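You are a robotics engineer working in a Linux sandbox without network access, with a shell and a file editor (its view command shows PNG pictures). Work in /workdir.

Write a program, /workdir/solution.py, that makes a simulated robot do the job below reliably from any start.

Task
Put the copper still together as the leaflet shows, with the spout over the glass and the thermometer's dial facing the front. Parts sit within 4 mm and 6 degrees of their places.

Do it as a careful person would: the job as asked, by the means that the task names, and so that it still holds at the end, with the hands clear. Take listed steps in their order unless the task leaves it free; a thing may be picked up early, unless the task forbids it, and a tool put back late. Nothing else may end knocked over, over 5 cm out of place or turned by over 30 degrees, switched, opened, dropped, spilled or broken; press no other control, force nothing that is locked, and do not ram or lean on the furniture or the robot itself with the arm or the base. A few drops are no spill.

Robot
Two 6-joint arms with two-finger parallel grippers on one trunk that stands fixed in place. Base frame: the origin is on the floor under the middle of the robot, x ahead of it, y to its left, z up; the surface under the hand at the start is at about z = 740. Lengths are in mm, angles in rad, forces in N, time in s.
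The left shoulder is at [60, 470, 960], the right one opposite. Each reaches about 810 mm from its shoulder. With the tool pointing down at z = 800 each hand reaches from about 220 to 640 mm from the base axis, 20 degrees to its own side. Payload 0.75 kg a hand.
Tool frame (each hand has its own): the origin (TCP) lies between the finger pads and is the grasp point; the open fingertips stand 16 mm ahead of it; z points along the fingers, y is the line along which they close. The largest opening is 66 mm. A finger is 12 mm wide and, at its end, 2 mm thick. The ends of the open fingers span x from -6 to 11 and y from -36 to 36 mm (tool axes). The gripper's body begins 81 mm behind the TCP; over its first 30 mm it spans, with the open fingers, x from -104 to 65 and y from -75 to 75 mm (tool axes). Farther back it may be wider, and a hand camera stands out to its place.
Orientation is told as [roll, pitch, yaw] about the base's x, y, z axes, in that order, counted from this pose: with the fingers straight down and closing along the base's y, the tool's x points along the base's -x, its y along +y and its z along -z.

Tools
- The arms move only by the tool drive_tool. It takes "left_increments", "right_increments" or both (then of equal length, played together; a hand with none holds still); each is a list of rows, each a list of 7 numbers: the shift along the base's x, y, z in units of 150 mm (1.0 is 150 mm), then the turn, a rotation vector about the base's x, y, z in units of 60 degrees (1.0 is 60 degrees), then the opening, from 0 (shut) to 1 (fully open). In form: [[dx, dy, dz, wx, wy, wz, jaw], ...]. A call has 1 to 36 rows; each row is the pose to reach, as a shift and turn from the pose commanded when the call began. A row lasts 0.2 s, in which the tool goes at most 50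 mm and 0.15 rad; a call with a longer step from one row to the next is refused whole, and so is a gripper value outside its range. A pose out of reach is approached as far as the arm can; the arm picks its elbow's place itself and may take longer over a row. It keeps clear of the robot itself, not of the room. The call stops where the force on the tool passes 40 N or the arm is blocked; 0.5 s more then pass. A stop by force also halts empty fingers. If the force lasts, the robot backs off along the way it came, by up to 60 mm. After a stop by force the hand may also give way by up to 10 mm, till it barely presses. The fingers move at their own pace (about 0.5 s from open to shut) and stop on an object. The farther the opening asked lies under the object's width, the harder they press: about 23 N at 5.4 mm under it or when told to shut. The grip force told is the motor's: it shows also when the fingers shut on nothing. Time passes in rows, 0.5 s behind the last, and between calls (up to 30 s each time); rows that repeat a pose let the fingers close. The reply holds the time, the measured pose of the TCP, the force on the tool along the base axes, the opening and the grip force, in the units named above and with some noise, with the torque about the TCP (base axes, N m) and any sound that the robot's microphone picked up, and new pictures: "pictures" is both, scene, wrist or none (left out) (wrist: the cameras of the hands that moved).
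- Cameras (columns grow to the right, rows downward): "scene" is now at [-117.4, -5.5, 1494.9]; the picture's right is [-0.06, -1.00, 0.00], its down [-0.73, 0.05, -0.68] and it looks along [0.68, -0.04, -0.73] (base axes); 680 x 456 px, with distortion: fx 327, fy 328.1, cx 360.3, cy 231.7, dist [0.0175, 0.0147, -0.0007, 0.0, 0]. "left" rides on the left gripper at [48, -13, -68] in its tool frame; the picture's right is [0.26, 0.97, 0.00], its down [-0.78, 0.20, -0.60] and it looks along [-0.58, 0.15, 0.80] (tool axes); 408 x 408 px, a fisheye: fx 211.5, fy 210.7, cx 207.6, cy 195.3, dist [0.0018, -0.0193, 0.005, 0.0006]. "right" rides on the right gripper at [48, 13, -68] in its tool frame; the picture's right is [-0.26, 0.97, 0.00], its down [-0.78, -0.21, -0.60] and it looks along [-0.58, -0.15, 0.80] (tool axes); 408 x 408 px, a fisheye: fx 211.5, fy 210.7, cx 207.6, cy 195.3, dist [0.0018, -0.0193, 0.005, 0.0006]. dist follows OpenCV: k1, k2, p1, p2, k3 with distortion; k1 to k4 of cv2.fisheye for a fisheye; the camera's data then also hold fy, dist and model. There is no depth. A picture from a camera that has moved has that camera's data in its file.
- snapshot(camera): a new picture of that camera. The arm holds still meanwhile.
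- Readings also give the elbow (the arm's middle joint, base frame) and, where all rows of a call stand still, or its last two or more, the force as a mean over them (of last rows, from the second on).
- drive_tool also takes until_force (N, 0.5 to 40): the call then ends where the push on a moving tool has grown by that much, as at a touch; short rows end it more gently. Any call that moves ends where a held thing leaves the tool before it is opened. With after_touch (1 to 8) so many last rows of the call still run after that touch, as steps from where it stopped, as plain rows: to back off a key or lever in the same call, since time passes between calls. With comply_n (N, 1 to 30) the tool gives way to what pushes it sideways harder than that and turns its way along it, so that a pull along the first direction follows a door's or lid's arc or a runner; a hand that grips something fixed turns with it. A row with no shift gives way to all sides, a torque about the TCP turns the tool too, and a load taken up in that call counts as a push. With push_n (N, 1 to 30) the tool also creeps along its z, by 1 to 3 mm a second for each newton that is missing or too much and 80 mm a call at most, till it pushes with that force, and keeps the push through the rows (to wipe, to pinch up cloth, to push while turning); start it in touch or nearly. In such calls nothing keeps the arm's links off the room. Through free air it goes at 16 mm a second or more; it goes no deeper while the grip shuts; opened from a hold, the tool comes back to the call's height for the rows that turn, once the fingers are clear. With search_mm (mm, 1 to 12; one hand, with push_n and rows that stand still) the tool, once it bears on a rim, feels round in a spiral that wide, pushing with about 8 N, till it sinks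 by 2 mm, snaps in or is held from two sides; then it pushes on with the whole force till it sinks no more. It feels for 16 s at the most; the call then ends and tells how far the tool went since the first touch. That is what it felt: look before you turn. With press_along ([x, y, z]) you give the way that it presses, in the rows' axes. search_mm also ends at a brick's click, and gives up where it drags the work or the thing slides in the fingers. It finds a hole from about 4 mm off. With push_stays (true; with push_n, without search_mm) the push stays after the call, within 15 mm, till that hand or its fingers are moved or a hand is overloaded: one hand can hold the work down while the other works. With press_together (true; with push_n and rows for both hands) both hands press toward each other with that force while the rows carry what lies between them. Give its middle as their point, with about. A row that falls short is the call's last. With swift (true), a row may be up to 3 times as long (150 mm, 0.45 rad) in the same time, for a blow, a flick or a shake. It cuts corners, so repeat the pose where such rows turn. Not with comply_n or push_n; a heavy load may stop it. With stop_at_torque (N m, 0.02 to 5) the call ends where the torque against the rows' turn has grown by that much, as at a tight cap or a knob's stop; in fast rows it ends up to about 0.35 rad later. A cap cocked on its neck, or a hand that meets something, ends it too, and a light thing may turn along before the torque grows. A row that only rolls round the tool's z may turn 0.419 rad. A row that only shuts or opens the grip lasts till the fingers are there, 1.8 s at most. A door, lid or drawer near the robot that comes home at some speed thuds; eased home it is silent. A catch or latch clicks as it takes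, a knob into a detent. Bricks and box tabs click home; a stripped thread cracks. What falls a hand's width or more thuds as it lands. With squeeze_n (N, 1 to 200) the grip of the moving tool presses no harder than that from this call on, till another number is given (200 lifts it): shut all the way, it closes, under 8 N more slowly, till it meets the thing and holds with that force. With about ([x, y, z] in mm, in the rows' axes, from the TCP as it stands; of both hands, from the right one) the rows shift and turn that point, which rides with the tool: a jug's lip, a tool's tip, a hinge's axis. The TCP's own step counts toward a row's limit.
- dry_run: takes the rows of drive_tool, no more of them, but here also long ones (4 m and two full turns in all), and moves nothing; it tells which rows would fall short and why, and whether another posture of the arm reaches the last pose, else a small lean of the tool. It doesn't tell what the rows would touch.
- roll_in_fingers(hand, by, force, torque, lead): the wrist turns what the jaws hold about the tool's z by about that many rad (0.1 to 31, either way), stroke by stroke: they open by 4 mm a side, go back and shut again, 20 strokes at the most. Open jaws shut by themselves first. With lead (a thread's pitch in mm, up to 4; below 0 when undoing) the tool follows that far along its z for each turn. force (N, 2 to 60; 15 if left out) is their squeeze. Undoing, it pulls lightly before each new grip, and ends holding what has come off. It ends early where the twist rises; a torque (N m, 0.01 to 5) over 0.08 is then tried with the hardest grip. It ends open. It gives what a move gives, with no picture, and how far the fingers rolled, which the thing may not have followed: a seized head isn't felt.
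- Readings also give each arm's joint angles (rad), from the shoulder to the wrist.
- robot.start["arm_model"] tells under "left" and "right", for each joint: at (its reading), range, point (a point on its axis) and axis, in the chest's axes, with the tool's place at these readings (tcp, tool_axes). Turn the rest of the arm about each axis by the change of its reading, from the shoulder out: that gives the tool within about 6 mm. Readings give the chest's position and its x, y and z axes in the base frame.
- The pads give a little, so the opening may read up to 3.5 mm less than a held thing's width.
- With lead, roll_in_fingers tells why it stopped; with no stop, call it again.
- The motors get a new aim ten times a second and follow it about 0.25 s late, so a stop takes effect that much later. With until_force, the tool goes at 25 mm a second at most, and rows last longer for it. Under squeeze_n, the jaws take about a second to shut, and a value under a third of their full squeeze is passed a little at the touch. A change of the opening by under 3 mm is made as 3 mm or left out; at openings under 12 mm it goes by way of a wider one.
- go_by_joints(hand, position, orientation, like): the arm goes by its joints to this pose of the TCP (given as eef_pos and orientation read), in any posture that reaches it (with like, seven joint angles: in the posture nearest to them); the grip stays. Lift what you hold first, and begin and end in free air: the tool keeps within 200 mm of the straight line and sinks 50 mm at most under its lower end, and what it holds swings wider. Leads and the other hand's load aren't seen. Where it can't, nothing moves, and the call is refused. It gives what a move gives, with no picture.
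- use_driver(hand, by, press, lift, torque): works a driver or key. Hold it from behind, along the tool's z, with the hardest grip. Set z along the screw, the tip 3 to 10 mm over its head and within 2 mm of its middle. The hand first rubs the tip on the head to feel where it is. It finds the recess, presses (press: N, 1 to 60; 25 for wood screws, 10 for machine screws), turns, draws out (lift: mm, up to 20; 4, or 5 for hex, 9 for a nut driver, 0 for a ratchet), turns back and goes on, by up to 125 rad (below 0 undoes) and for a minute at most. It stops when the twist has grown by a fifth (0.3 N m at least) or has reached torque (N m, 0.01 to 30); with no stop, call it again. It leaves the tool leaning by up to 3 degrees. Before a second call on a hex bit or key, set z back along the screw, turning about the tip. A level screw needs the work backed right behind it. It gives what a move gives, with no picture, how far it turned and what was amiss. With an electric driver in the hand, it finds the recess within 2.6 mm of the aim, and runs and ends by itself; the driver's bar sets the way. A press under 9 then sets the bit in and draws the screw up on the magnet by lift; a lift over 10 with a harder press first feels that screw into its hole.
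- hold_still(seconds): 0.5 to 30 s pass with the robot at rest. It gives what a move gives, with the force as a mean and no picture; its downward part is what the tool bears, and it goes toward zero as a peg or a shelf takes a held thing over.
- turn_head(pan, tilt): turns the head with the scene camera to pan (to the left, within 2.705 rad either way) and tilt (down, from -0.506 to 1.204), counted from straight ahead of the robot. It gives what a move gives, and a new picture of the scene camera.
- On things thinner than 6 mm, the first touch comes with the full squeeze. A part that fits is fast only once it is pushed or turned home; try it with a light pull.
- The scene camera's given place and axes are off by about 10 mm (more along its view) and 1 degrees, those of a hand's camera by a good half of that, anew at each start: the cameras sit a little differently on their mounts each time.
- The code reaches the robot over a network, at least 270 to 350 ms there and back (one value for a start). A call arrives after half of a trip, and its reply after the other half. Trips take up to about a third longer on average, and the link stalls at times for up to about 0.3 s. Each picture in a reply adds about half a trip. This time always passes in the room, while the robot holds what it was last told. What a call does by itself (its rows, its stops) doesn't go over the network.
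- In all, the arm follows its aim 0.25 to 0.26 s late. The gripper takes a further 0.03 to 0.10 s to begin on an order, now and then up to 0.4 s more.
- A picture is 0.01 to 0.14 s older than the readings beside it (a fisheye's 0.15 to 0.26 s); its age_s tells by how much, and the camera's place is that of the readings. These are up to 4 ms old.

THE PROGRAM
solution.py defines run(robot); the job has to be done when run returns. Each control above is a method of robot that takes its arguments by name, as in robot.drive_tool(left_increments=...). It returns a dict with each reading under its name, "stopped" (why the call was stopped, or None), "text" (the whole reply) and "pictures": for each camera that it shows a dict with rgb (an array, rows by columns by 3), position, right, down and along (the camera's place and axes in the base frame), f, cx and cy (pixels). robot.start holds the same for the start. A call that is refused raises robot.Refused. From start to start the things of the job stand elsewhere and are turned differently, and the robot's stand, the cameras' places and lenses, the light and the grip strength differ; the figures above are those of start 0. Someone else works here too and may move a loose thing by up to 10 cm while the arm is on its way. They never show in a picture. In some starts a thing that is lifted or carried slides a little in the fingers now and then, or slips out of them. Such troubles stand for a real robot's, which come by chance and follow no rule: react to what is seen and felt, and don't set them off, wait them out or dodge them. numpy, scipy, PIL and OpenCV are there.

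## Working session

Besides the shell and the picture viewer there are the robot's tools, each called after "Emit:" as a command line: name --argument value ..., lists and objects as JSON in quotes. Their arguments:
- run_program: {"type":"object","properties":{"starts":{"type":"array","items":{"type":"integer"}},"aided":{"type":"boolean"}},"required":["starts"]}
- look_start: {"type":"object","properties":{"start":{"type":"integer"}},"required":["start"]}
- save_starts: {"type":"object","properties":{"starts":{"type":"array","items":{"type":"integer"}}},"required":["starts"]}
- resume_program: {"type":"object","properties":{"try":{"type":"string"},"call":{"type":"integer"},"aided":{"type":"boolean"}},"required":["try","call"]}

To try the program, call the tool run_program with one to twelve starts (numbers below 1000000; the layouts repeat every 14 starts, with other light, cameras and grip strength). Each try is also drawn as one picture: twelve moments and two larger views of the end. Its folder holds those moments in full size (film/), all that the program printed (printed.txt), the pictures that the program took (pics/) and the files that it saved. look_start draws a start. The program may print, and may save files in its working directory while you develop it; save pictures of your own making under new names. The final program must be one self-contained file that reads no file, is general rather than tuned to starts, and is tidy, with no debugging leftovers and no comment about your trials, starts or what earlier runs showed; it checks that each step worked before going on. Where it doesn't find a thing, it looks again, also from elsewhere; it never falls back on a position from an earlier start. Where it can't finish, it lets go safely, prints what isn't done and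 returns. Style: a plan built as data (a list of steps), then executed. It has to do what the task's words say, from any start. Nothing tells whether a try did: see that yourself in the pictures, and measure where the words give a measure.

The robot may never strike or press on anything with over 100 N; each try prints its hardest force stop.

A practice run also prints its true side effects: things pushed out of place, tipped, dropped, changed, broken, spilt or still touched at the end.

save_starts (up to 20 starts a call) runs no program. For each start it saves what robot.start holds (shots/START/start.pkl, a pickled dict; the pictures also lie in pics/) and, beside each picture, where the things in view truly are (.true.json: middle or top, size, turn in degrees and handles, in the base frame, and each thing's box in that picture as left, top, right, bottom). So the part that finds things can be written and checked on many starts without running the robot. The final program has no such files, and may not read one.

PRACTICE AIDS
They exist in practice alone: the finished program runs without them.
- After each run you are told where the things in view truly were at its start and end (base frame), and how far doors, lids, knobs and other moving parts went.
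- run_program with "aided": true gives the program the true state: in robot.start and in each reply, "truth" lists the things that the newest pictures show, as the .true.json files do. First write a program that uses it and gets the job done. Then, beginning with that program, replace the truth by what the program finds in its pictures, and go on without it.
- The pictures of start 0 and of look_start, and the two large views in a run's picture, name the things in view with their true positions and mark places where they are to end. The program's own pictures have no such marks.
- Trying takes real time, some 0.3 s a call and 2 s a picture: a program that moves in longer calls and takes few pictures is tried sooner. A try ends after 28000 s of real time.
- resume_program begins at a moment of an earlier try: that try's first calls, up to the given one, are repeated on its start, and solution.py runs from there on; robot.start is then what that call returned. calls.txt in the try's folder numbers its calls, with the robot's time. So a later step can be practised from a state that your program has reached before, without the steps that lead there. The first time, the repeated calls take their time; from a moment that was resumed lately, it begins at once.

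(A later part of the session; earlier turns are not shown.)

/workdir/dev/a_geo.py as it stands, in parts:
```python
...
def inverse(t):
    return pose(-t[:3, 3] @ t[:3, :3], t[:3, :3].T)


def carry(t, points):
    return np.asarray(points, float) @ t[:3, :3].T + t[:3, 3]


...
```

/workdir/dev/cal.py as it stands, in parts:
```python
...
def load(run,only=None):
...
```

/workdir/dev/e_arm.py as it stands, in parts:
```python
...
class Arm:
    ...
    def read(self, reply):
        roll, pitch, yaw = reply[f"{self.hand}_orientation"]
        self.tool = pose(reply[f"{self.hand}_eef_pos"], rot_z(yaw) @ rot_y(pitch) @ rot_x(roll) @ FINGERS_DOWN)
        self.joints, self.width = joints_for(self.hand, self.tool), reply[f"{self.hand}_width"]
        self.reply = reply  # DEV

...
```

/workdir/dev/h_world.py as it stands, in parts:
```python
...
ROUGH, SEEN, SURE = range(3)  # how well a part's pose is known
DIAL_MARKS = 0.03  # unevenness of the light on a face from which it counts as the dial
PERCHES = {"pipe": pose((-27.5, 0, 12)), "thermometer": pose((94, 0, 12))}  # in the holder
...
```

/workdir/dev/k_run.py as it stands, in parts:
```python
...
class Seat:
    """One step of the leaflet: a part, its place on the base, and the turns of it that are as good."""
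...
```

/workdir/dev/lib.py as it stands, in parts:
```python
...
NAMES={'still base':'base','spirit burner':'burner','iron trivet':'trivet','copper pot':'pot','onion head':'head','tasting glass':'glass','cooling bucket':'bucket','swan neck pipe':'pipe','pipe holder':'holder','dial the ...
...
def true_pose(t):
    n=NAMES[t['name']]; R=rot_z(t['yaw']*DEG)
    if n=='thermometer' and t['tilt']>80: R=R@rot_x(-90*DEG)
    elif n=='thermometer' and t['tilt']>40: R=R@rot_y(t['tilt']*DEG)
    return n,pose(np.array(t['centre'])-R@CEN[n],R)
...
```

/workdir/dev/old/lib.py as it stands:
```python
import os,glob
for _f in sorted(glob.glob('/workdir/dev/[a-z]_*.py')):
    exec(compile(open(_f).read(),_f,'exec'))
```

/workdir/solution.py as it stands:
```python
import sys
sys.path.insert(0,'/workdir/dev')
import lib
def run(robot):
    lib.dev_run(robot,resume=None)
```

```bash
cd /workdir/dev; cat j_act.py k_run.py lib.py
```

```text
# ---------------------------------------------------------------- acting

PARKED = {hand: np.array([side * 0.6, 0, 1.45, 0, 1.65, side * 0.6]) for hand, side in zip(HANDS, (1, -1))}
SWEEP = [np.array([x, y, TABLE_Z]) for y in (450, 225, 0, -225, -450) for x in (650, 400)]
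PRESS = 3.0  # how far below its place a part is aimed
SEATED = 3.0, 4 * DEG


class Hitch(Exception):
    """A move didn't work out as planned."""


class Worker:
    """Looks for parts, takes them and sets them down, checking each move in the pictures."""

    def __init__(self, robot):
        self.robot, self.world = robot, World(robot)
        self.parked, self.missing, self.held_width, self.inspected = set(), set(), 0.0, False

    def follow(self, hand, path, speed, free=True):
        world, arm, name = self.world, self.world.arms[hand], self.world.held(hand)
        self.parked.discard(hand)
        done = arm.follow(path, speed, free)
        world.sync(hand)
        if name and arm.width < 0.3 * self.held_width:
            world.drop(name)
            raise Hitch(f"the {name} has slipped out of the fingers")
        if not done and free:
            world.doubt_near(world.place(hand)[:3, 3], 80)
            raise Hitch(f"the {hand} arm was stopped")

    def travel(self, hand, joints):
        path = route(self.world, hand, joints)
        if path is None:
            raise Hitch(f"the {hand} arm has no free way")
        self.follow(hand, path, 30.0 if self.world.held(hand) else 42.0)

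    def park(self, *hands):
        for hand in hands:
            if hand not in self.parked:
                self.travel(hand, PARKED[hand])
                self.parked.add(hand)

    def reach(self, hand, gripper):
        """Brings the gripper to a pose, or as near as the arm can, with the other arm out of the way."""
        self.park(*(other for other in HANDS if other != hand))
        self.travel(hand, np.clip(drawn_in(self.world, hand, gripper), JOINT_LOW, JOINT_HIGH))

    def nudge(self, hand, gripper, speed=10.0, free=True):
        """A short straight move."""
        here, joints = self.world.place(hand), self.world.arms[hand].joints
        count = int(gap(here, gripper)[0] / 30) + 1
        path = self.world.joints_for(hand, np.array([blend(here, gripper, (k + 1) / count) for k in range(count)]))
        self.follow(hand, np.clip(joints + wrap(path - joints), JOINT_LOW - 0.04, JOINT_HIGH + 0.04), speed, free)

    def view(self, point, distance, tried, facing=None, floor=SAFE_HEIGHT):
        """Puts a hand's camera where it sees the point, from another side than those tried; returns the hand."""
        choice = viewpoint(self.world, point, distance, floor, tried, facing)
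        if choice is None:
            raise Hitch("no hand can get a view")
        hand, gripper = choice
        self.reach(hand, gripper)
        self.open_wide(hand)
        tried.append(self.world.place(f"{hand} camera")[:3, 3])
        return hand

    def open_wide(self, hand):
        if self.world.arms[hand].opening < MAX_OPENING:
            self.world.arms[hand].set_jaws(MAX_OPENING)

    def survey(self):
        """Finds the parts from above, and learns where each hand's camera and fingers truly are."""
        world = self.world
        for hand in HANDS:
            self.follow(hand, [PARKED[hand]], 42.0)
        self.parked.update(HANDS)
        self.robot.turn_head(pan=0.0, tilt=0.75)
        world.overview(KIT)
        for hand, side in zip(HANDS, (1, -1)):
            for x, y, lean in ((360, 130, 10), (500, 250, 25), (400, 400, 0)):
                turn = rot_z(np.arctan2(side * (y - 470), x - 60)) @ rot_y(-lean * DEG)
                self.reach(hand, pose((x, side * y, TABLE_Z + 210), turn @ FINGERS_DOWN))
                world.arms[hand].set_jaws(15.0 if x == 500 else MAX_OPENING)
                world.look(hand)

    def account(self, *needed):
        """Makes sure where everything is, and insists on the needed parts."""
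        for name in KIT:
            if name != "leaflet" and self.world.trust.get(name) != SURE and (name in needed or name not in self.missing):
                if not self.locate(name):
                    self.missing.add(name)
                    if name in needed:
                        raise Hitch(f"the {name} can't be found")

    def locate(self, name):
        """Looks for a part where it was last seen, then with the head's camera, then all over the table."""
        world, spots, refuted = self.world, [None] * 3 + SWEEP, []
        if name in world.trust:
            spots.insert(0, np.r_[world.centre(name)[:2], TABLE_Z])
            if self.confirm(name):
                return True
        for spot in spots:
            if spot is None:
                self.park(*HANDS)
                found = world.overview([name], refuted)
            else:
                world.look(self.view(spot, 190, []))
                found = world.find(world.picture, name, spot, 190)
            if found:
                refuted.append(world.centre(name))
                if self.confirm(name):
                    return True
        return False

    def confirm(self, name):
        """Looks at a part from near until two views agree on its pose, and forgets it if they don't."""
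        world, part, tried, misses = self.world, KIT[name], [], 0
        while len(tried) < 6 and misses < 2:
            before, centre, known = world.place(name), world.centre(name), world.trust[name] > ROUGH
            alone = known and all(world.trust.get(other) == SURE for other in KIT if other not in (name, "leaflet"))
            facing = before[:3, 1] if name == "thermometer" and world.dial_odds <= 1 else None
            hand = self.view(centre, 60 + 0.7 * part.shape.radius, tried, facing, 50 if alone else SAFE_HEIGHT)
            seen = name in world.look(hand, name)
            if world.frames.parent[name] == "base" and name not in world.picture.missed:
                seen = True
            else:
                seen = world.find(world.picture, name, centre, 130)
            far, turn = gap(before, part.likest(world.place(name), before))
            note(f"    confirm {name}: seen {seen} moved {far:.1f} {turn / DEG:.1f} settled {world.settled(name)}", err(name, world.place(name)))  # DEV
            if seen and known and far < 5 and turn < 8 * DEG and world.settled(name):
                world.trust[name] = SURE
                return True
            misses += not seen
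        world.forget(name)
        return False

    def take(self, name, hand, grip, width, swivel):
        """Grips a part as planned and lifts it clear."""
        world, planned = self.world, self.world.place(name)
        arm, part = world.arms[hand], KIT[name]

        def grasp(back):
            place = part.likest(world.place(name), planned)
            far, turn = gap(place, planned)
            if far > 12 or turn > 10 * DEG:
                raise Hitch(f"the {name} has moved")
            return backed(swivelled(place, swivel) @ grip, back)

        self.reach(hand, grasp(80))
        arm.set_jaws(opening_for(width, TAKING))
        for back in (28, 0, 0, 0, 0):
            if name not in world.look(hand, name):
                world.doubt(name)
                self.nudge(hand, backed(world.place(hand), APPROACH - back))
                raise Hitch(f"the {name} isn't where it was")
            far, turn = gap(world.place(hand), grasp(back))
            note(f"    approach {back}: off {far:.1f} mm {turn / DEG:.1f} deg", untwist(inverse(grasp(back)) @ world.place(hand))[:3])  # DEV
            if not back and far < 2.5 and turn < 2 * DEG:
                break
            self.nudge(hand, grasp(back), 10.0, back > 0 or far > 15)
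        world.touched, self.inspected = True, False
        arm.set_jaws(0)
        world.sync(hand)
        hold = inverse(world.place(hand)) @ swivelled(part.likest(world.place(name), planned), swivel)
        hold[1, 3] -= carry(hold, grip[:3, 3])[1]
        note(f"    closed: width {arm.width:.1f} of {width}, grip off", untwist(inverse(grip) @ inverse(hold)) / (1, 1, 1, DEG, DEG, DEG))  # DEV
        if not max(width - 6.5, 0.3) < arm.width < width + 4:
            world.doubt(name)
            arm.set_jaws(opening_for(width, TAKING))
            self.nudge(hand, backed(world.place(hand)))
            raise Hitch(f"the fingers missed the {name}")
        self.held_width = arm.width
        world.frames.put(name, hand, hold, variance(1.2, 2.0 + abs(swivel) / DEG / 3))
        self.nudge(hand, shifted(world.place(hand), (0, 0, LOW_CARRY)), 8.0)
        self.watch(hand)

    def watch(self, hand, *near):
        """Looks at the held part and at the things that it is to meet, and makes sure that they are there."""
        world, name = self.world, self.world.held(hand)
        seen = world.look(hand, name, *near)
        note("    held", name, untwist(world.frames.between(name, hand)) / (1, 1, 1, DEG, DEG, DEG), f"width {world.arms[hand].width:.1f}") if DEVS["verbose"] else 0  # DEV
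        if name not in seen:
            world.doubt(name)
            raise Hitch(f"the {name} doesn't show in the fingers")
        if near and not seen.intersection(near):
            world.doubt(*near)
            raise Hitch(f"the place for the {name} doesn't show")

    def set_down(self, hand, station):
        """Lowers the held part into its place, tries again where it catches, and lets go."""
        world, name = self.world, self.world.held(hand)
        near = [other for other in (station.parent, *(other for _, other, _ in station.mates)) if other]
        note("  to", station.parent, station.local[:3, 3], round(heading(station.local) / DEG))  # DEV

        def holding(height):
            return shifted(station.place(world), (0, 0, height)) @ world.frames.between(hand, name)

        def off():
            return untwist(inverse(station.place(world)) @ world.place(name))

        self.reach(hand, holding(station.entry + HOVER))
        self.watch(hand, *near)
        for attempt in range(8):
            for _ in range(3):
                self.nudge(hand, holding(station.entry + 5))
                self.watch(hand, *near)
                note("    over", off() / (1, 1, 1, DEG, DEG, DEG), dev_seat(name))  # DEV
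                if gap(world.place(hand), holding(station.entry + 5))[0] < 4:
                    break
            for press in (PRESS, 2.5 * PRESS):
                self.nudge(hand, holding(-press), 4.0, False)
                world.jostle(*near)
                self.watch(hand, *near)
                note("    down", off() / (1, 1, 1, DEG, DEG, DEG), world.arms[hand].reply[f"{hand}_contact_force"], dev_seat(name))  # DEV
                miss = (world.place(name) - station.place(world))[:3, 3]
                if miss[2] < 2.0:
                    return self.let_go(hand, station.parent, *near)
                if np.hypot(*miss[:2]) > 1.5:
                    break
            self.nudge(hand, shifted(world.place(hand), (0, 0, 6)), 5.0)
        world.doubt(*near)
        raise Hitch(f"the {name} doesn't go into its place")

    def let_go(self, hand, parent, *near):
        world, arm, name = self.world, self.world.arms[hand], self.world.held(hand)
        arm.set_jaws(opening_for(arm.width + 2, LEAVING))
        world.frames.put(name, parent, world.frames.between(name, parent), variance(1.0, 1.5))
        self.nudge(hand, backed(world.place(hand)), 8.0)
        world.jostle(*near)
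        if name not in world.look(hand, name, *near):
            world.doubt(name)

    def put_away(self):
        """Sets down on the table whatever a hand holds."""
        world = self.world
        for hand in HANDS:
            name = world.held(hand)
            if name and name in world.look(hand, name):
                station = Moves(world, name, [], lambda: table_stations(world, name, KIT[name].rests)).destination(hand)
                if station:
                    self.set_down(hand, station)
            if world.held(hand):
                self.lower_blindly(hand)

    def lower_blindly(self, hand):
        """Takes a part that is held in an unknown way down to a free spot on the table, and lets go there."""
        world, name = self.world, self.world.held(hand)
        gripper = world.place(hand)
        spot = min(free_spots(world, name), key=lambda spot: np.linalg.norm(spot - gripper[:3, 3]), default=gripper[:3, 3])
        lowest = min(carry(world.place(name), KIT[name].coarse)[:, 2].min(), gripper[2, 3] - 25)
        gripper = shifted(gripper, (*(spot - world.centre(name))[:2], TABLE_Z - lowest))
        self.reach(hand, shifted(gripper, (0, 0, 2 * LOW_CARRY)))
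        self.nudge(hand, gripper, 4.0, False)
        world.drop(name)
        self.open_wide(hand)
        self.nudge(hand, backed(world.place(hand)), 8.0)


# ---------------------------------------------------------------- the job

MOST_ATTEMPTS = 10


class Survey:
    text = "find the base and the parts"

    @staticmethod
    def done(worker):
        return worker.world.table is not None

    @staticmethod
    def attempt(worker):
        worker.survey()


class Seat:
    """One step of the leaflet: a part, its place on the base, and the turns of it that are as good."""

    def __init__(self, name, at, entry, turns=1, mates=()):
        self.name, self.text = name, f"put the {name} in its place"
        self.needed = [name, "base", *(other for _, other, _ in mates)]
        station = Station("base", pose(at), entry, mates)
        self.goals = [station.turned(k * 2 * np.pi / turns) for k in range(turns)]

    def done(self, worker):
        world = worker.world
        if any(world.trust.get(name) != SURE for name in self.needed) or world.frames.parent[self.name] in HANDS:
            return False
        place = world.place(self.name)
        far, turn = min((gap(place, goal.place(world)) for goal in self.goals), key=lambda pair: pair[1])
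        if len(self.goals) == ROUND:
            turn = np.arccos(min(place[2, 2], 1))
        dev_check(self.name, f"{far:.1f} mm {turn / DEG:.1f} deg; in base {world.frames.between(self.name, 'base')[:3, 3]}")  # DEV
        return far < SEATED[0] and turn < SEATED[1]

    def stopovers(self, world):
        rests = KIT[self.name].rests
        rests = {"pipe": rests[1:3], "thermometer": rests[1:2]}.get(self.name, rests)
        stations = table_stations(world, self.name, rests)
        if self.name == "thermometer":
            stations += [self.goals[0].turned(angle * DEG, 1.0) for angle in range(30, 331, 30)]
        return stations

    def attempt(self, worker):
        world = worker.world
        hand = next((hand for hand in HANDS if world.held(hand) == self.name), None)
        if hand is None or any(world.trust.get(name) != SURE for name in self.needed):
            worker.put_away()
            worker.account(*self.needed)
            if next(step for step in PLAN if not step.done(worker)) is not self:
                return
            hand = None
        moves = Moves(world, self.name, self.goals, lambda: self.stopovers(world))
        if hand is None:
            choice = moves.first_grip()
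            if choice is None:
                world.doubt(self.name)
                raise Hitch(f"no hand can move the {self.name}")
            hand = choice[0]
            worker.take(self.name, *choice)
        station = moves.destination(hand)
        if station is None:
            world.doubt(self.name)
            raise Hitch(f"the {self.name} can't be set down in this grip")
        worker.set_down(hand, station)


class Inspect:
    text = "check the whole still"

    @staticmethod
    def done(worker):
        return worker.inspected

    @staticmethod
    def attempt(worker):
        world, tried = worker.world, []
        names = [step.name for step in PLAN if isinstance(step, Seat)]
        for point, distance in (((-85, 0, 90), 170), ((90, 0, 70), 170), ((-40, 0, 240), 130)):
            hand = worker.view(carry(world.place("base"), point), distance, tried, world.place("base")[:3, 1])
            world.look(hand, *names)
        worker.inspected = True


PLAN = [
    Survey,
    Seat("burner", (-85, 0, 16.3), 4, ROUND),
    Seat("trivet", (-85, 0, 8.2), 8, 3),
    Seat("pot", (-85, 0, 63.5), 4, 2, [((0, 0, 0), "trivet", (0, 0, 55.3))]),
    Seat("head", (-85, 0, 135), 19, ROUND, [((0, 0, 18.4), "pot", (0, 0, 88))]),
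    Seat("glass", (131.3, 0, 16.3), 4, ROUND),
    Seat("bucket", (55, 0, 72.6), 6),
    Seat("pipe", (-15, 0, 165), 12, 1, [((-PIN_X, 0, 48), "head", (0, 0, 78)), ((PIN_X, 0, 12), "bucket", (0, 0, 104))]),
    Seat("thermometer", (-55, 0, 282), 12, 1, [((0, 0, -22), "pipe", (-40, 0, 95))]),
    Inspect,
]


def run(robot):
    worker = Worker(robot)
    worker = dev_resume(worker)  # DEV
    attempts = dict.fromkeys(PLAN, 0)
    while step := next((step for step in PLAN if not step.done(worker)), None):
        if attempts[step] == MOST_ATTEMPTS:
            break
        attempts[step] += 1
        dev_checkpoint(worker, step)  # DEV
        try:
            step.attempt(worker)
        except (Hitch, robot.Refused) as hitch:
            note("HITCH", hitch)  # DEV
    for action in (worker.put_away, lambda: worker.park(*HANDS)):
        try:
            action()
        except (Hitch, robot.Refused) as hitch:
            print(hitch)
    for step in PLAN:
        if not step.done(worker):
            print("Not done:", step.text)
import os,glob,pickle,time
os.environ.setdefault('OPENBLAS_NUM_THREADS','1')
DEVS=dict(out=None,shots=[],truth={},verbose=False,clock=0,save=False,n=0,calls=0,raw=[],follows=[],checks={},resume=None)
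def note(*a): print(*a,file=DEVS['out'],flush=True)
for _f in sorted(glob.glob('/workdir/dev/[a-z]_*.py')):
    exec(compile(open(_f).read(),_f,'exec'))
cv2.setNumThreads(1)
np.set_printoptions(precision=1,suppress=True,linewidth=200)
NAMES={'still base':'base','spirit burner':'burner','iron trivet':'trivet','copper pot':'pot','onion head':'head','tasting glass':'glass','cooling bucket':'bucket','swan neck pipe':'pipe','pipe holder':'holder','dial thermometer':'thermometer'}
CEN=dict(base=(0,0,39.5),burner=(0,0,18),trivet=(0,3.5,29),pot=(0,0,44),head=(0,0,39),glass=(0,0,24),bucket=(20.5,0,52),pipe=(0,0,47.5),holder=(0,0,30),thermometer=(0,0,-8.5))
def true_pose(t):
    n=NAMES[t['name']]; R=rot_z(t['yaw']*DEG)
    if n=='thermometer' and t['tilt']>80: R=R@rot_x(-90*DEG)
    elif n=='thermometer' and t['tilt']>40: R=R@rot_y(t['tilt']*DEG)
    return n,pose(np.array(t['centre'])-R@CEN[n],R)
def take_truth(reply):
    for t in reply.get('truth') or []:
        if t['name'] in NAMES: DEVS['truth'][NAMES[t['name']]]=t
def err(name,place):
    t=DEVS['truth'].get(name)
    if t is None: return '-'
    T=true_pose(t)[1]; place=KIT[name].likest(place,T)
    return f"{carry(place,CEN[name])-t['centre']} yaw {wrap(heading(place)-heading(T))/DEG:.1f} tilt {np.arccos(np.clip(place[2,2],-1,1))/DEG:.1f}/{t['tilt']}"
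import copy
def dev_shot(w,picture,reply):
    take_truth(reply); DEVS['n']+=1; picture.n=DEVS['n']; picture.marks=[]; picture.log=[]
    if DEVS['save']:
        d=dict(reply['pictures'][picture.eye.split()[0]]); d['rgb']=cv2.imencode('.png',d['rgb'])[1]
        st={k:v for k,v in w.__dict__.items() if k not in('robot','arms','picture')}
        pickle.dump(dict(pic=d,eye=picture.eye,state=st,truth=dict(DEVS['truth']),arms={h:(a.joints,a.width) for h,a in w.arms.items()}),open(f'w{picture.n:03d}.pkl','wb'))
def restore(f):
    d=pickle.load(open(f,'rb')); w=World.__new__(World); w.__dict__.update(d['state'])
    class A: pass
    w.arms={}
    for h,(j,wd) in d['arms'].items(): a=A(); a.joints,a.width=j,wd; w.arms[h]=a
    d['pic']['rgb']=cv2.imdecode(d['pic']['rgb'],1); p=Picture(d['pic']); p.eye=d['eye']; p.marks=[]; p.log=[]; p.n=0; p.seen=set(); p.missed=set(); w.picture=p; DEVS['truth']=d['truth']; w.snapshot=lambda c:p
    return w,p
def dev_fit(w,picture,name,fit):
    e=fit.edges; px=picture.project(carry(inverse(w.place(picture.eye))@fit.place@inverse(fit.at),e.points))
    picture.marks.append((name,px,e.support(np.sum((px-e.pixels)*e.normal,1),1.)))
    picture.log.append(f'{name[:4]} {fit.support:.2f}/{fit.surprise:.1f}')
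def dev_miss(w,picture,name,fit):
    if fit.count: picture.log.append(f'{name[:4].upper()}! {fit.support:.2f}/{fit.surprise:.1f}'); picture.marks.append((name,fit.edges.pixels,np.zeros(len(fit.edges))-1))
def dev_looked(w,picture,seen,focus):
    note(f'   #{picture.n} c{DEVS["calls"]} {picture.eye[0]}',' '.join(picture.log),*([focus[0],err(focus[0],w.place(focus[0]))] if focus and focus[0] in w.parts() else []))
    if DEVS['save']: cv2.imwrite(f'v{picture.n:03d}.jpg',drawn(picture))
def dev_trial(name,score,place,fit):
    if DEVS['verbose']>1: note(f'        trial {name} {score:.2f} sup {fit.support:.2f} n {fit.count}',fit.place[:3,3],err(name,fit.place))
def dev_side(w,picture):
    t=DEVS['truth'].get('thermometer')
    return '' if t is None else 'true: '+('dial' if carry(inverse(true_pose(t)[1]),w.place(picture.eye)[:3,3])[1]<0 else 'back')
def dev_seat(name):
    t=DEVS['truth']
    if name not in t or 'base' not in t: return ''
    T=inverse(true_pose(t['base'])[1])@true_pose(t[name])[1]
    return f"true {T[:3,3]} yaw {heading(T)/DEG:.0f} tilt {t[name]['tilt']}"
def drawn(picture,scale=2):
    im=cv2.resize(picture.rgb[:,:,::-1].astype(np.uint8),None,fx=scale,fy=scale,interpolation=cv2.INTER_CUBIC)
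    for name,px,s in picture.marks:
        for u,v in zip(px,s): cv2.circle(im,tuple((((u+.5)*scale-.5)*8).round().astype(int)),5,(0,255,0) if v>.3 else (255,0,255) if v>=0 else (0,0,255),-1,cv2.LINE_AA,3)
    return np.ascontiguousarray(im[::-1,::-1]) if picture.fisheye else im
def dev_follow(arm,start,path,aims,moved,done,free):
    w=DEVS.get('worker')
    DEVS['follows'].append(dict(hand=arm.hand,call=DEVS['calls'],start=start,path=np.array(path),aims=np.array(aims),moved=moved,sides=arm.sides.copy(),play=arm.play.copy(),end=arm.joints,done=done,free=free,held=w and w.world.held(arm.hand)))
def dev_check(name,text):
    if DEVS['checks'].get(name) is None or DEVS.get('final'): note('  check',name,text,dev_seat(name))
    DEVS['checks'][name]=text
def dev_checkpoint(worker,step):
    DEVS['worker']=worker; DEVS['checks'].pop(getattr(step,'name',None),None)
    note(f'STEP c{DEVS["calls"]} t{DEVS["clock"]:.0f}',step.text,'unsure:',[n for n in KIT if worker.world.trust.get(n)!=SURE and n!='leaflet'])
    if DEVS['save']:
        objs=[worker,worker.world,*worker.world.arms.values()]; r=worker.robot; pic=worker.world.picture; worker.world.picture=None
        for o in objs: o.robot=None
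        for a in worker.world.arms.values(): a.reply=None
        pickle.dump((worker,DEVS['n'],DEVS['calls'],DEVS['truth']),open(f'c{DEVS["calls"]:03d}.pkl','wb'))
        for o in objs: o.robot=r
        worker.world.picture=pic
        pickle.dump((DEVS['raw'],DEVS['follows']),open('raw.pkl','wb'))
def dev_resume(worker):
    if not DEVS['resume']: return worker
    r=worker.robot; worker,DEVS['n'],DEVS['calls'],DEVS['truth']=pickle.load(open(DEVS['resume'],'rb'))
    for o in [worker,worker.world,*worker.world.arms.values()]: o.robot=r
    return worker
class Spy:
    def __init__(s,r):
        s.r=r; s.start=r.start; s.Refused=r.Refused
        if DEVS['resume']: s.start=pickle.load(open(os.path.dirname(DEVS['resume'])+'/start.pkl','rb'))
        pickle.dump(dict(s.start),open('start.pkl','wb'))
    def __getattr__(s,k):
        def f(**kw):
            r=getattr(s.r,k)(**kw); DEVS['calls']+=1; take_truth(r); DEVS['clock']=r.get('clock',DEVS['clock'])
            DEVS['raw'].append((DEVS['calls'],k,kw,{a:b for a,b in r.items() if a not in('pictures','truth','text')}))
            snd=[l for l in r.get('text','').split('\n') if 'sound' in l.lower() or 'heard' in l.lower()]
            if snd: note('SOUND',DEVS['calls'],snd)
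            return r
        return f
def dev_run(robot,job=None,resume=None):
    import traceback
    DEVS['out']=open('out.txt','w'); DEVS['save']=True; DEVS['resume']=resume and '/workdir/runs/'+resume; take_truth(robot.start); t=time.time()
    try:
        (job or run)(Spy(robot))
        DEVS['final']=True
        if not job: [s.done(DEVS['worker']) for s in PLAN]
    except Exception: traceback.print_exc(file=DEVS['out']); print('CRASH')
    pickle.dump((DEVS['raw'],DEVS['follows']),open('raw.pkl','wb'))
    note('END clock',DEVS['clock'],'real',round(time.time()-t),'cpu',round(time.process_time()))
```

```bash
cd /workdir/dev; python - <<'E'
import re
s=open('k_run.py').read()
s=s.replace('''Seat("pot", (-85, 0, 63.5), 4, 2, [((0, 0, 0), "trivet", (0, 0, 55.3))])''','''Seat("pot", (-85, 0, 58), 8, 2, [((0, 0, 0), "trivet", (0, 0, 50))])''')
s=s.replace('''Seat("head", (-85, 0, 135), 19, ROUND, [((0, 0, 18.4), "pot", (0, 0, 88))])''','''Seat("head", (-85, 0, 134), 12, ROUND, [((0, 0, 12), "pot", (0, 0, 88))])''')
s=s.replace('(-15, 0, 165)','(-15, 0, 164)').replace('(-55, 0, 282)','(-55, 0, 281)')
open('k_run.py','w').write(s)
s=open('h_world.py').read()
s=s.replace('DIAL_MARKS = 0.03','DIAL_MARKS = 0.06')
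open('h_world.py','w').write(s)
E
cat > t19.py <<'E'
from lib import *
import json
for s in range(14):
    T={}
    for f in glob.glob(f'/workdir/shots/{s}/pics/*.true.json'):
        d=json.load(open(f)); d=d['things'] if isinstance(d,dict) and 'things' in d else d
        for t in d:
            if t['name'] in NAMES: T[NAMES[t['name']]]=t
    H=true_pose(T['holder'])[1]; t=T['thermometer']; p=T['pipe']; b=T['base']
    print(s,'thermo',t['centre'],t['yaw'],t['tilt'],'in holder',carry(inverse(H),t['centre']),'| pipe',p['tilt'],carry(inverse(H),p['centre']),'| base',b['centre'][:2],b['yaw'])
E
python t19.py; cat stub.sh lg.sh
```

```text
#!/bin/bash
# usage: stub.sh [resume file]
R=None; [ -n "$1" ] && R="'$1'"
cat > /workdir/solution.py <<EOF
import sys
sys.path.insert(0,'/workdir/dev')
import lib
def run(robot):
    lib.dev_run(robot,resume=$R)
EOF
#!/bin/bash
# brief log of runs matching the prefix
for d in /workdir/runs/$1*; do echo "== $d"; grep -E "^(STEP|HITCH|STOP|SOUND|END|Trace|[A-Za-z]*Error|  File|  plan|  check)" $d/out.txt | cut -c1-${2:-150}; doneTraceback (most recent call last):
  File "/workdir/dev/t19.py", line 9, in <module>
    H=true_pose(T['holder'])[1]; t=T['thermometer']; p=T['pipe']; b=T['base']
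                ~^^^^^^^^^^
KeyError: 'holder'
```

```bash
cd /workdir/dev; ls ../shots/0 ../shots/0/pics; python -c "
import json,glob
f=sorted(glob.glob('/workdir/shots/0/pics/*scene*.true.json'))[0]
print(open(f).read()[:1500])"
```

```text
../shots/0:
pics
start.pkl

../shots/0/pics:
000_left.json
000_left.png
000_left.true.json
000_right.json
000_right.png
000_right.true.json
000_scene.json
000_scene.png
000_scene.true.json
{"time_s": 0.0, "things": [{"name": "still base", "centre": [359.0, -82.0, 779.0], "size": [330.0, 144.0, 79.0], "yaw": 87.0, "tilt": 0, "foot_top_z": [740.0, 819.0], "box": [311, 265, 446, 323]}, {"name": "spirit burner", "centre": [326.0, 295.0, 758.0], "size": [48.0, 48.0, 36.0], "yaw": 93.0, "tilt": 0, "foot_top_z": [740.0, 776.0], "box": [216, 304, 238, 325]}, {"name": "iron trivet", "centre": [711.0, 192.0, 769.0], "size": [101.0, 108.0, 58.0], "yaw": -51.0, "tilt": 0, "foot_top_z": [740.0, 798.0], "box": [271, 198, 303, 222]}, {"name": "copper pot", "centre": [454.0, 178.0, 784.0], "size": [158.0, 118.0, 88.0], "yaw": 4.0, "tilt": 0, "foot_top_z": [740.0, 828.0], "box": [256, 237, 302, 288]}, {"name": "onion head", "centre": [617.0, 353.0, 779.0], "size": [82.0, 82.0, 78.0], "yaw": -132.0, "tilt": 0, "foot_top_z": [740.0, 818.0], "box": [211, 211, 242, 237]}, {"name": "tasting glass", "centre": [383.0, -504.0, 764.0], "size": [39.0, 39.0, 48.0], "yaw": 141.0, "tilt": 0, "foot_top_z": [740.0, 788.0], "box": [524, 267, 546, 288]}, {"name": "cooling bucket", "centre": [442.0, -356.0, 792.0], "size": [121.0, 80.0, 104.0], "yaw": -63.0, "tilt": 0, "foot_top_z": [740.0, 844.0], "box": [451, 241, 489, 283]}, {"name": "swan neck pipe", "centre": [643.0, -277.0, 799.0], "size": [158.0, 18.0, 95.0], "yaw": -85.0, "tilt": 0, "foot_top_z": [752.0, 847.0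], "box": [413, 194, 451, 213]}, {"name": "dial thermometer", "centre": [799.0, -394.0, 753.0], "size": [34.0, 12.0, 51.0], "yaw":
```

```bash
cd /workdir/dev; cat > t19.py <<'E'
from lib import *
import json
for s in range(14):
    T={}
    for f in glob.glob(f'/workdir/shots/{s}/pics/*.true.json'):
        for t in json.load(open(f))['things']:
            T[NAMES.get(t['name'],t['name'])]=t
    t=T['thermometer']; p=T['pipe']; b=T['base']; P=true_pose(p)[1]
    print(s,'thermo',t['centre'],t['yaw'],t['tilt'],'in pipe',carry(inverse(P),t['centre']),'| pipe',p['tilt'],p['centre'],p['yaw'],'| base',b['centre'][:2],b['yaw'],[k for k in T if k not in KIT])
E
python t19.py; ./stub.sh; (for i in $(seq 1 40); do sleep 30; ps -eo rss,cmd --sort=-rss | head -4 | cut -c1-80; free -m | sed -n 2p; done > /tmp/mem.txt 2>&1 &)
```

```text
0 thermo [799.0, -394.0, 753.0] 160.0 62 in pipe [130.2 145.2   1.5] | pipe 0 [643.0, -277.0, 799.0] -85.0 | base [359.0, -82.0] 87.0 []
1 thermo [609.0, -367.0, 778.0] -92.0 0 in pipe [122.1  -0.7  26.5] | pipe 0 [614.0, -245.0, 799.0] -92.0 | base [458.0, 39.0] -27.0 []
2 thermo [706.0, -367.0, 766.0] -138.0 0 in pipe [120.7  50.8  14.5] | pipe 0 [635.0, -257.0, 799.0] -80.0 | base [452.0, -56.0] 0.0 []
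3 thermo [597.0, -479.0, 753.0] 87.0 62 in pipe [276.5  -1.5   1.5] | pipe 0 [613.0, -203.0, 799.0] -93.0 | base [481.0, 89.0] 161.0 []
4 thermo [610.0, -480.0, 746.0] -95.0 90 in pipe [189.5 -40.4  -5.5] | pipe 0 [657.0, -292.0, 799.0] -92.0 | base [446.0, -23.0] 174.0 []
5 thermo [667.0, -335.0, 778.0] -72.0 0 in pipe [122.1   0.3  26.5] | pipe 0 [629.0, -219.0, 799.0] -72.0 | base [338.0, 20.0] 90.0 []
6 thermo [792.0, -389.0, 753.0] 178.0 62 in pipe [144.5 160.3   1.5] | pipe 0 [622.0, -256.0, 799.0] -86.0 | base [436.0, 13.0] 10.0 []
7 thermo [633.0, -477.0, 746.0] -32.0 90 in pipe [170.3  16.4  -5.5] | pipe 0 [670.0, -310.0, 799.0] -108.0 | base [423.0, -60.0] -160.0 []
8 thermo [642.0, -344.0, 766.0] -40.0 0 in pipe [158.1  -5.2  14.5] | pipe 0 [650.0, -186.0, 799.0] -91.0 | base [377.0, 28.0] -2.0 []
9 thermo [642.0, -468.0, 746.0] -52.0 90 in pipe [161.7  66.2  -5.5] | pipe 0 [626.0, -294.0, 799.0] -107.0 | base [451.0, -3.0] -151.0 []
10 thermo [650.0, -432.0, 746.0] -5.0 90 in pipe [179.5  43.6  -5.5] | pipe 0 [594.0, -256.0, 799.0] -86.0 | base [470.0, -5.0] 0.0 []
11 thermo [524.0, -476.0, 753.0] -107.0 62 in pipe [258.9  -7.3   1.5] | pipe 0 [611.0, -232.0, 799.0] -108.0 | base [351.0, -121.0] -76.0 []
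12 thermo [660.0, -305.0, 746.0] -45.0 90 in pipe [84.8 68.5 -5.5] | pipe 0 [593.0, -219.0, 799.0] -91.0 | base [395.0, -114.0] -59.0 []
13 thermo [626.0, -415.0, 766.0] -131.0 0 in pipe [164.   12.   14.5] | pipe 0 [654.0, -253.0, 799.0] -104.0 | base [346.0, -73.0] -98.0 []
```

Emit:
run_program --starts '[29,33]' --aided true

```text
start 29: the program ran to its end; ended at 574 s after 275 calls; force stops 0; side effects: none; picture: runs/015_start29/film.png
truly, at the start (base frame, mm): still base middle [458.0, 39.0, 779.0], turned -27.0 degrees; spirit burner middle [593.0, 364.0, 758.0], turned 80.0 degrees; iron trivet middle [751.0, 337.0, 769.0], turned -134.0 degrees; copper pot middle [462.0, 324.0, 784.0], turned -177.0 degrees; onion head middle [564.0, 474.0, 779.0], turned -2.0 degrees; tasting glass middle [419.0, -256.0, 764.0], turned -95.0 degrees; cooling bucket middle [747.0, -346.0, 792.0], turned -67.0 degrees; swan neck pipe middle [614.0, -245.0, 799.0], turned -92.0 degrees; dial thermometer middle [610.0, -367.0, 778.0], turned -92.0 degrees
truly, at the end (base frame, mm): still base middle [458.0, 39.0, 779.0], turned -27.0 degrees; copper pot middle [382.0, 79.0, 842.0], turned -27.0 degrees; onion head middle [382.0, 78.0, 913.0], turned 102.0 degrees; cooling bucket middle [525.0, 3.0, 864.0], turned -27.0 degrees; swan neck pipe middle [444.0, 45.0, 951.0], turned -28.0 degrees; dial thermometer middle [409.0, 63.0, 1011.0], turned -28.0 degrees
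CRASH

start 33: the program ran to its end; ended at 2171 s after 654 calls; force stops 0; side effects: none; picture: runs/015_start33/film.png
truly, at the start (base frame, mm): still base middle [338.0, 20.0, 779.0], turned 90.0 degrees; spirit burner middle [432.0, 481.0, 758.0], turned -16.0 degrees; iron trivet middle [646.0, 229.0, 769.0], turned -7.0 degrees; copper pot middle [457.0, 272.0, 784.0], turned -2.0 degrees; onion head middle [630.0, 454.0, 779.0], turned 133.0 degrees; tasting glass middle [457.0, -381.0, 764.0], turned 151.0 degrees; cooling bucket middle [348.0, -241.0, 792.0], turned 67.0 degrees; swan neck pipe middle [629.0, -219.0, 799.0], turned -72.0 degrees; dial thermometer middle [667.0, -335.0, 778.0], turned -72.0 degrees
truly, at the end (base frame, mm): still base middle [338.0, 20.0, 779.0], turned 90.0 degrees; iron trivet middle [340.0, -62.0, 777.0], turned -30.0 degrees; copper pot middle [340.0, -65.0, 842.0], turned 89.0 degrees; onion head middle [340.0, -65.0, 913.0], turned 64.0 degrees; tasting glass middle [292.0, 153.0, 780.0], turned -18.0 degrees; cooling bucket middle [348.0, -241.0, 792.0], turned 67.0 degrees; swan neck pipe middle [629.0, -219.0, 799.0], turned -72.0 degrees; dial thermometer middle [667.0, -335.0, 778.0], turned -72.0 degrees
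Not done: put the trivet in its place
Not done: put the pot in its place
Not done: put the glass in its place
Not done: put the bucket in its place
Not done: put the pipe in its place
Not done: put the thermometer in its place
Not done: check the whole still
```

```bash
cd /workdir/dev; ./lg.sh 015_start29 130 | tail -40; tail -30 ../runs/015_start29/out.txt | cut -c1-220; sed -n '50,56p' /tmp/mem.txt
```

```text
STEP c0 t0 find the base and the parts unsure: ['base', 'pot', 'bucket', 'head', 'holder', 'burner', 'glass', 'trivet', 'pipe', 't
STEP c23 t53 put the burner in its place unsure: ['base', 'pot', 'bucket', 'head', 'holder', 'burner', 'glass', 'trivet', 'pipe', 
  check burner 357.4 mm 0.0 deg; in base [-26.7 352.3   0.4] true [-27.3 350.9   0.5] yaw 107 tilt 0
  plan burner: left cost 0.8 (direct 0.8) width 47.6 swivel 0 tilt 0
  check trivet 451.4 mm 12.5 deg; in base [124.  400.1   0.3] true [122.4 399.6   0.5] yaw -107 tilt 0
STEP c104 t264 put the trivet in its place unsure: []
  check trivet 451.4 mm 12.5 deg; in base [124.  400.1   0.3] true [122.4 399.6   0.5] yaw -107 tilt 0
  plan trivet: left cost 0.8 (direct 0.8) width 3.6 swivel 0 tilt 32
  check pot 265.4 mm 30.0 deg; in base [-125.7  256.7   -0.2] true [-125.8  255.8    0.5] yaw -150 tilt 0
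STEP c128 t303 put the pot in its place unsure: []
  check pot 265.4 mm 30.0 deg; in base [-125.7  256.7   -0.2] true [-125.8  255.8    0.5] yaw -150 tilt 0
  plan pot: left cost 0.0 (direct 0.0) width 52.2 swivel 0 tilt 0
  check head 456.6 mm 0.2 deg; in base [-103.2  437.7    0. ] true [-103.   435.7    0.5] yaw 25 tilt 0
STEP c151 t343 put the head in its place unsure: []
  check head 456.6 mm 0.2 deg; in base [-103.2  437.7    0. ] true [-103.   435.7    0.5] yaw 25 tilt 0
  plan head: left cost 0.0 (direct 0.0) width 20.8 swivel 0 tilt 0
  check glass 283.9 mm 0.0 deg; in base [  98.1 -281.5   -0.3] true [  99.2 -280.6    0.5] yaw -68 tilt 0
STEP c173 t384 put the glass in its place unsure: []
  check glass 283.9 mm 0.0 deg; in base [  98.1 -281.5   -0.3] true [  99.2 -280.6    0.5] yaw -68 tilt 0
  plan glass: right cost 2.8 (direct 2.8) width 7.0 swivel 0 tilt 32
  check bucket 419.0 mm 39.9 deg; in base [ 416.6 -198.8   -0.1] true [ 416.6 -198.7    0.5] yaw -40 tilt 0
STEP c196 t431 put the bucket in its place unsure: []
  check bucket 419.0 mm 39.9 deg; in base [ 416.6 -198.8   -0.1] true [ 416.6 -198.7    0.5] yaw -40 tilt 0
  plan bucket: right cost 1.2 (direct 1.2) width 21.2 swivel 0 tilt 32
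  check pipe 369.2 mm 64.0 deg; in base [ 266.9 -183.2   11.9] true [ 267.9 -182.2   12. ] yaw -65 tilt 0
STEP c224 t476 put the pipe in its place unsure: []
  check pipe 369.2 mm 64.0 deg; in base [ 266.9 -183.2   11.9] true [ 267.9 -182.2   12. ] yaw -65 tilt 0
  plan pipe: right cost 1.9 (direct 1.9) width 13.2 swivel 0 tilt 32
  check thermometer 530.2 mm 65.5 deg; in base [ 317.6 -294.4   46.6] true [ 318.9 -293.2   47. ] yaw -65 tilt 0
STEP c247 t514 put the thermometer in its place unsure: []
  check thermometer 530.2 mm 65.5 deg; in base [ 317.6 -294.4   46.6] true [ 318.9 -293.2   47. ] yaw -65 tilt 0
  plan thermometer: right cost 1.9 (direct 1.9) width 34.0 swivel 0 tilt 40
STEP c266 t551 check the whole still unsure: []
STEP c273 t566 put the trivet in its place unsure: ['trivet']
  check trivet 1.0 mm 0.1 deg; in base [-85.4   0.9   7.9] true [-85.8   1.1   8.5] yaw -120 tilt 0
Traceback (most recent call last):
  File "/workdir/dev/lib.py", line 101, in dev_run
  File "/workdir/dev/k_run.py", line 113, in run
  File "/workdir/dev/k_run.py", line 54, in attempt
END clock 573.4 real 658 cpu 58
      dial marks 0.194 size 2.77 side -1.0 odds 16.3 true: dial
   #106 c261 r ther 0.75/0.2 pipe 0.79/0.5 base 0.77/0.3 buck 0.74/0.2 head 0.59/0.2 pot 0.82/0.4 thermometer [-3.8 -4.6  0.3] yaw 1.5 tilt 0.4/1
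    over [-1.2 -0.8 19.3  0.4  0.1  0.2] true [-56.3  -1.8 301. ] yaw -1 tilt 1
      dial marks 0.195 size 2.77 side -1.0 odds 17.8 true: dial
   #107 c263 r ther 0.74/0.3 pipe 0.76/0.4 base 0.82/0.6 buck 0.79/0.4 head 0.59/0.4 pot 0.81/0.3 thermometer [-4.  -5.2  0.3] yaw 1.6 tilt 0.4/1
    down [ 0.1  0.3 -1.8  0.5 -0.2  0.3] [1.3, 4.6, 9.0] true [-55.   0. 280.] yaw -1 tilt 1
      dial marks 0.150 size 1.32 side -1.0 odds 19.3 true: dial
   #108 c266 r righ 0.88/0.1 pipe 0.81/0.6 base 0.48/0.2 buck 0.75/0.5 ther 0.73/0.4 pot 0.81/0.4 head 0.65/0.3 thermometer [-4.3 -4.   0.2] yaw 1.3 tilt 0.6/0
STEP c266 t551 check the whole still unsure: []
      dial marks 0.127 size 0.74 side -1.0 odds 20.8 true: dial
   #109 c269 r righ 0.89/0.7 base 0.88/0.3 pipe 0.80/0.5 pot 0.85/0.6 buck 0.70/0.6 TRIV! 0.26/0.3 head 0.89/1.0 ther 0.73/0.4 glas 0.46/0.2 burner [-3.7 -5.   1.4] yaw 0.0 tilt 1.4/0
   #110 c271 r righ 0.88/0.5 base 0.78/0.6 pipe 0.81/0.7 buck 0.72/1.2 pot 0.52/0.5 triv 0.45/0.2 head 0.77/0.3 glas 0.53/0.9 burner [-3.9 -5.   1.4] yaw 0.0 tilt 1.4/0
      dial marks 0.115 size 0.55 side -1.0 odds 22.1 true: dial
   #111 c273 r righ 0.90/0.6 pipe 0.84/0.5 base 0.54/0.4 buck 0.75/0.3 pot 0.77/0.4 head 0.70/0.3 triv 0.51/0.2 ther 0.73/0.5 glas 0.49/0.3 burner [-3.9 -5.   1.3] yaw 0.0 tilt 1.4/0
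STEP c273 t566 put the trivet in its place unsure: ['trivet']
   #112 c275 r righ 0.92/0.4 pot 0.78/1.3 base 0.92/0.8 head 0.72/0.6 trivet [-3.6 -5.6  0. ] yaw 0.2 tilt 0.1/0
    confirm trivet: seen True moved 0.3 0.0 settled True [-3.6 -5.6  0. ] yaw 0.2 tilt 0.1/0
  check trivet 1.0 mm 0.1 deg; in base [-85.4   0.9   7.9] true [-85.8   1.1   8.5] yaw -120 tilt 0
Traceback (most recent call last):
  File "/workdir/dev/lib.py", line 101, in dev_run
    (job or run)(Spy(robot))
    ~~~~~~~~~~~~^^^^^^^^^^^^
  File "/workdir/dev/k_run.py", line 113, in run
    step.attempt(worker)
    ~~~~~~~~~~~~^^^^^^^^
  File "/workdir/dev/k_run.py", line 54, in attempt
    if next(step for step in PLAN if not step.done(worker)) is not self:
       ~~~~^^^^^^^^^^^^^^^^^^^^^^^^^^^^^^^^^^^^^^^^^^^^^^^^
StopIteration
END clock 573.4 real 658 cpu 58
Mem:            3984         696        3194          13         315        3287
  RSS CMD
Mem:            3984         695        3187          13         323        3288
  RSS CMD
```

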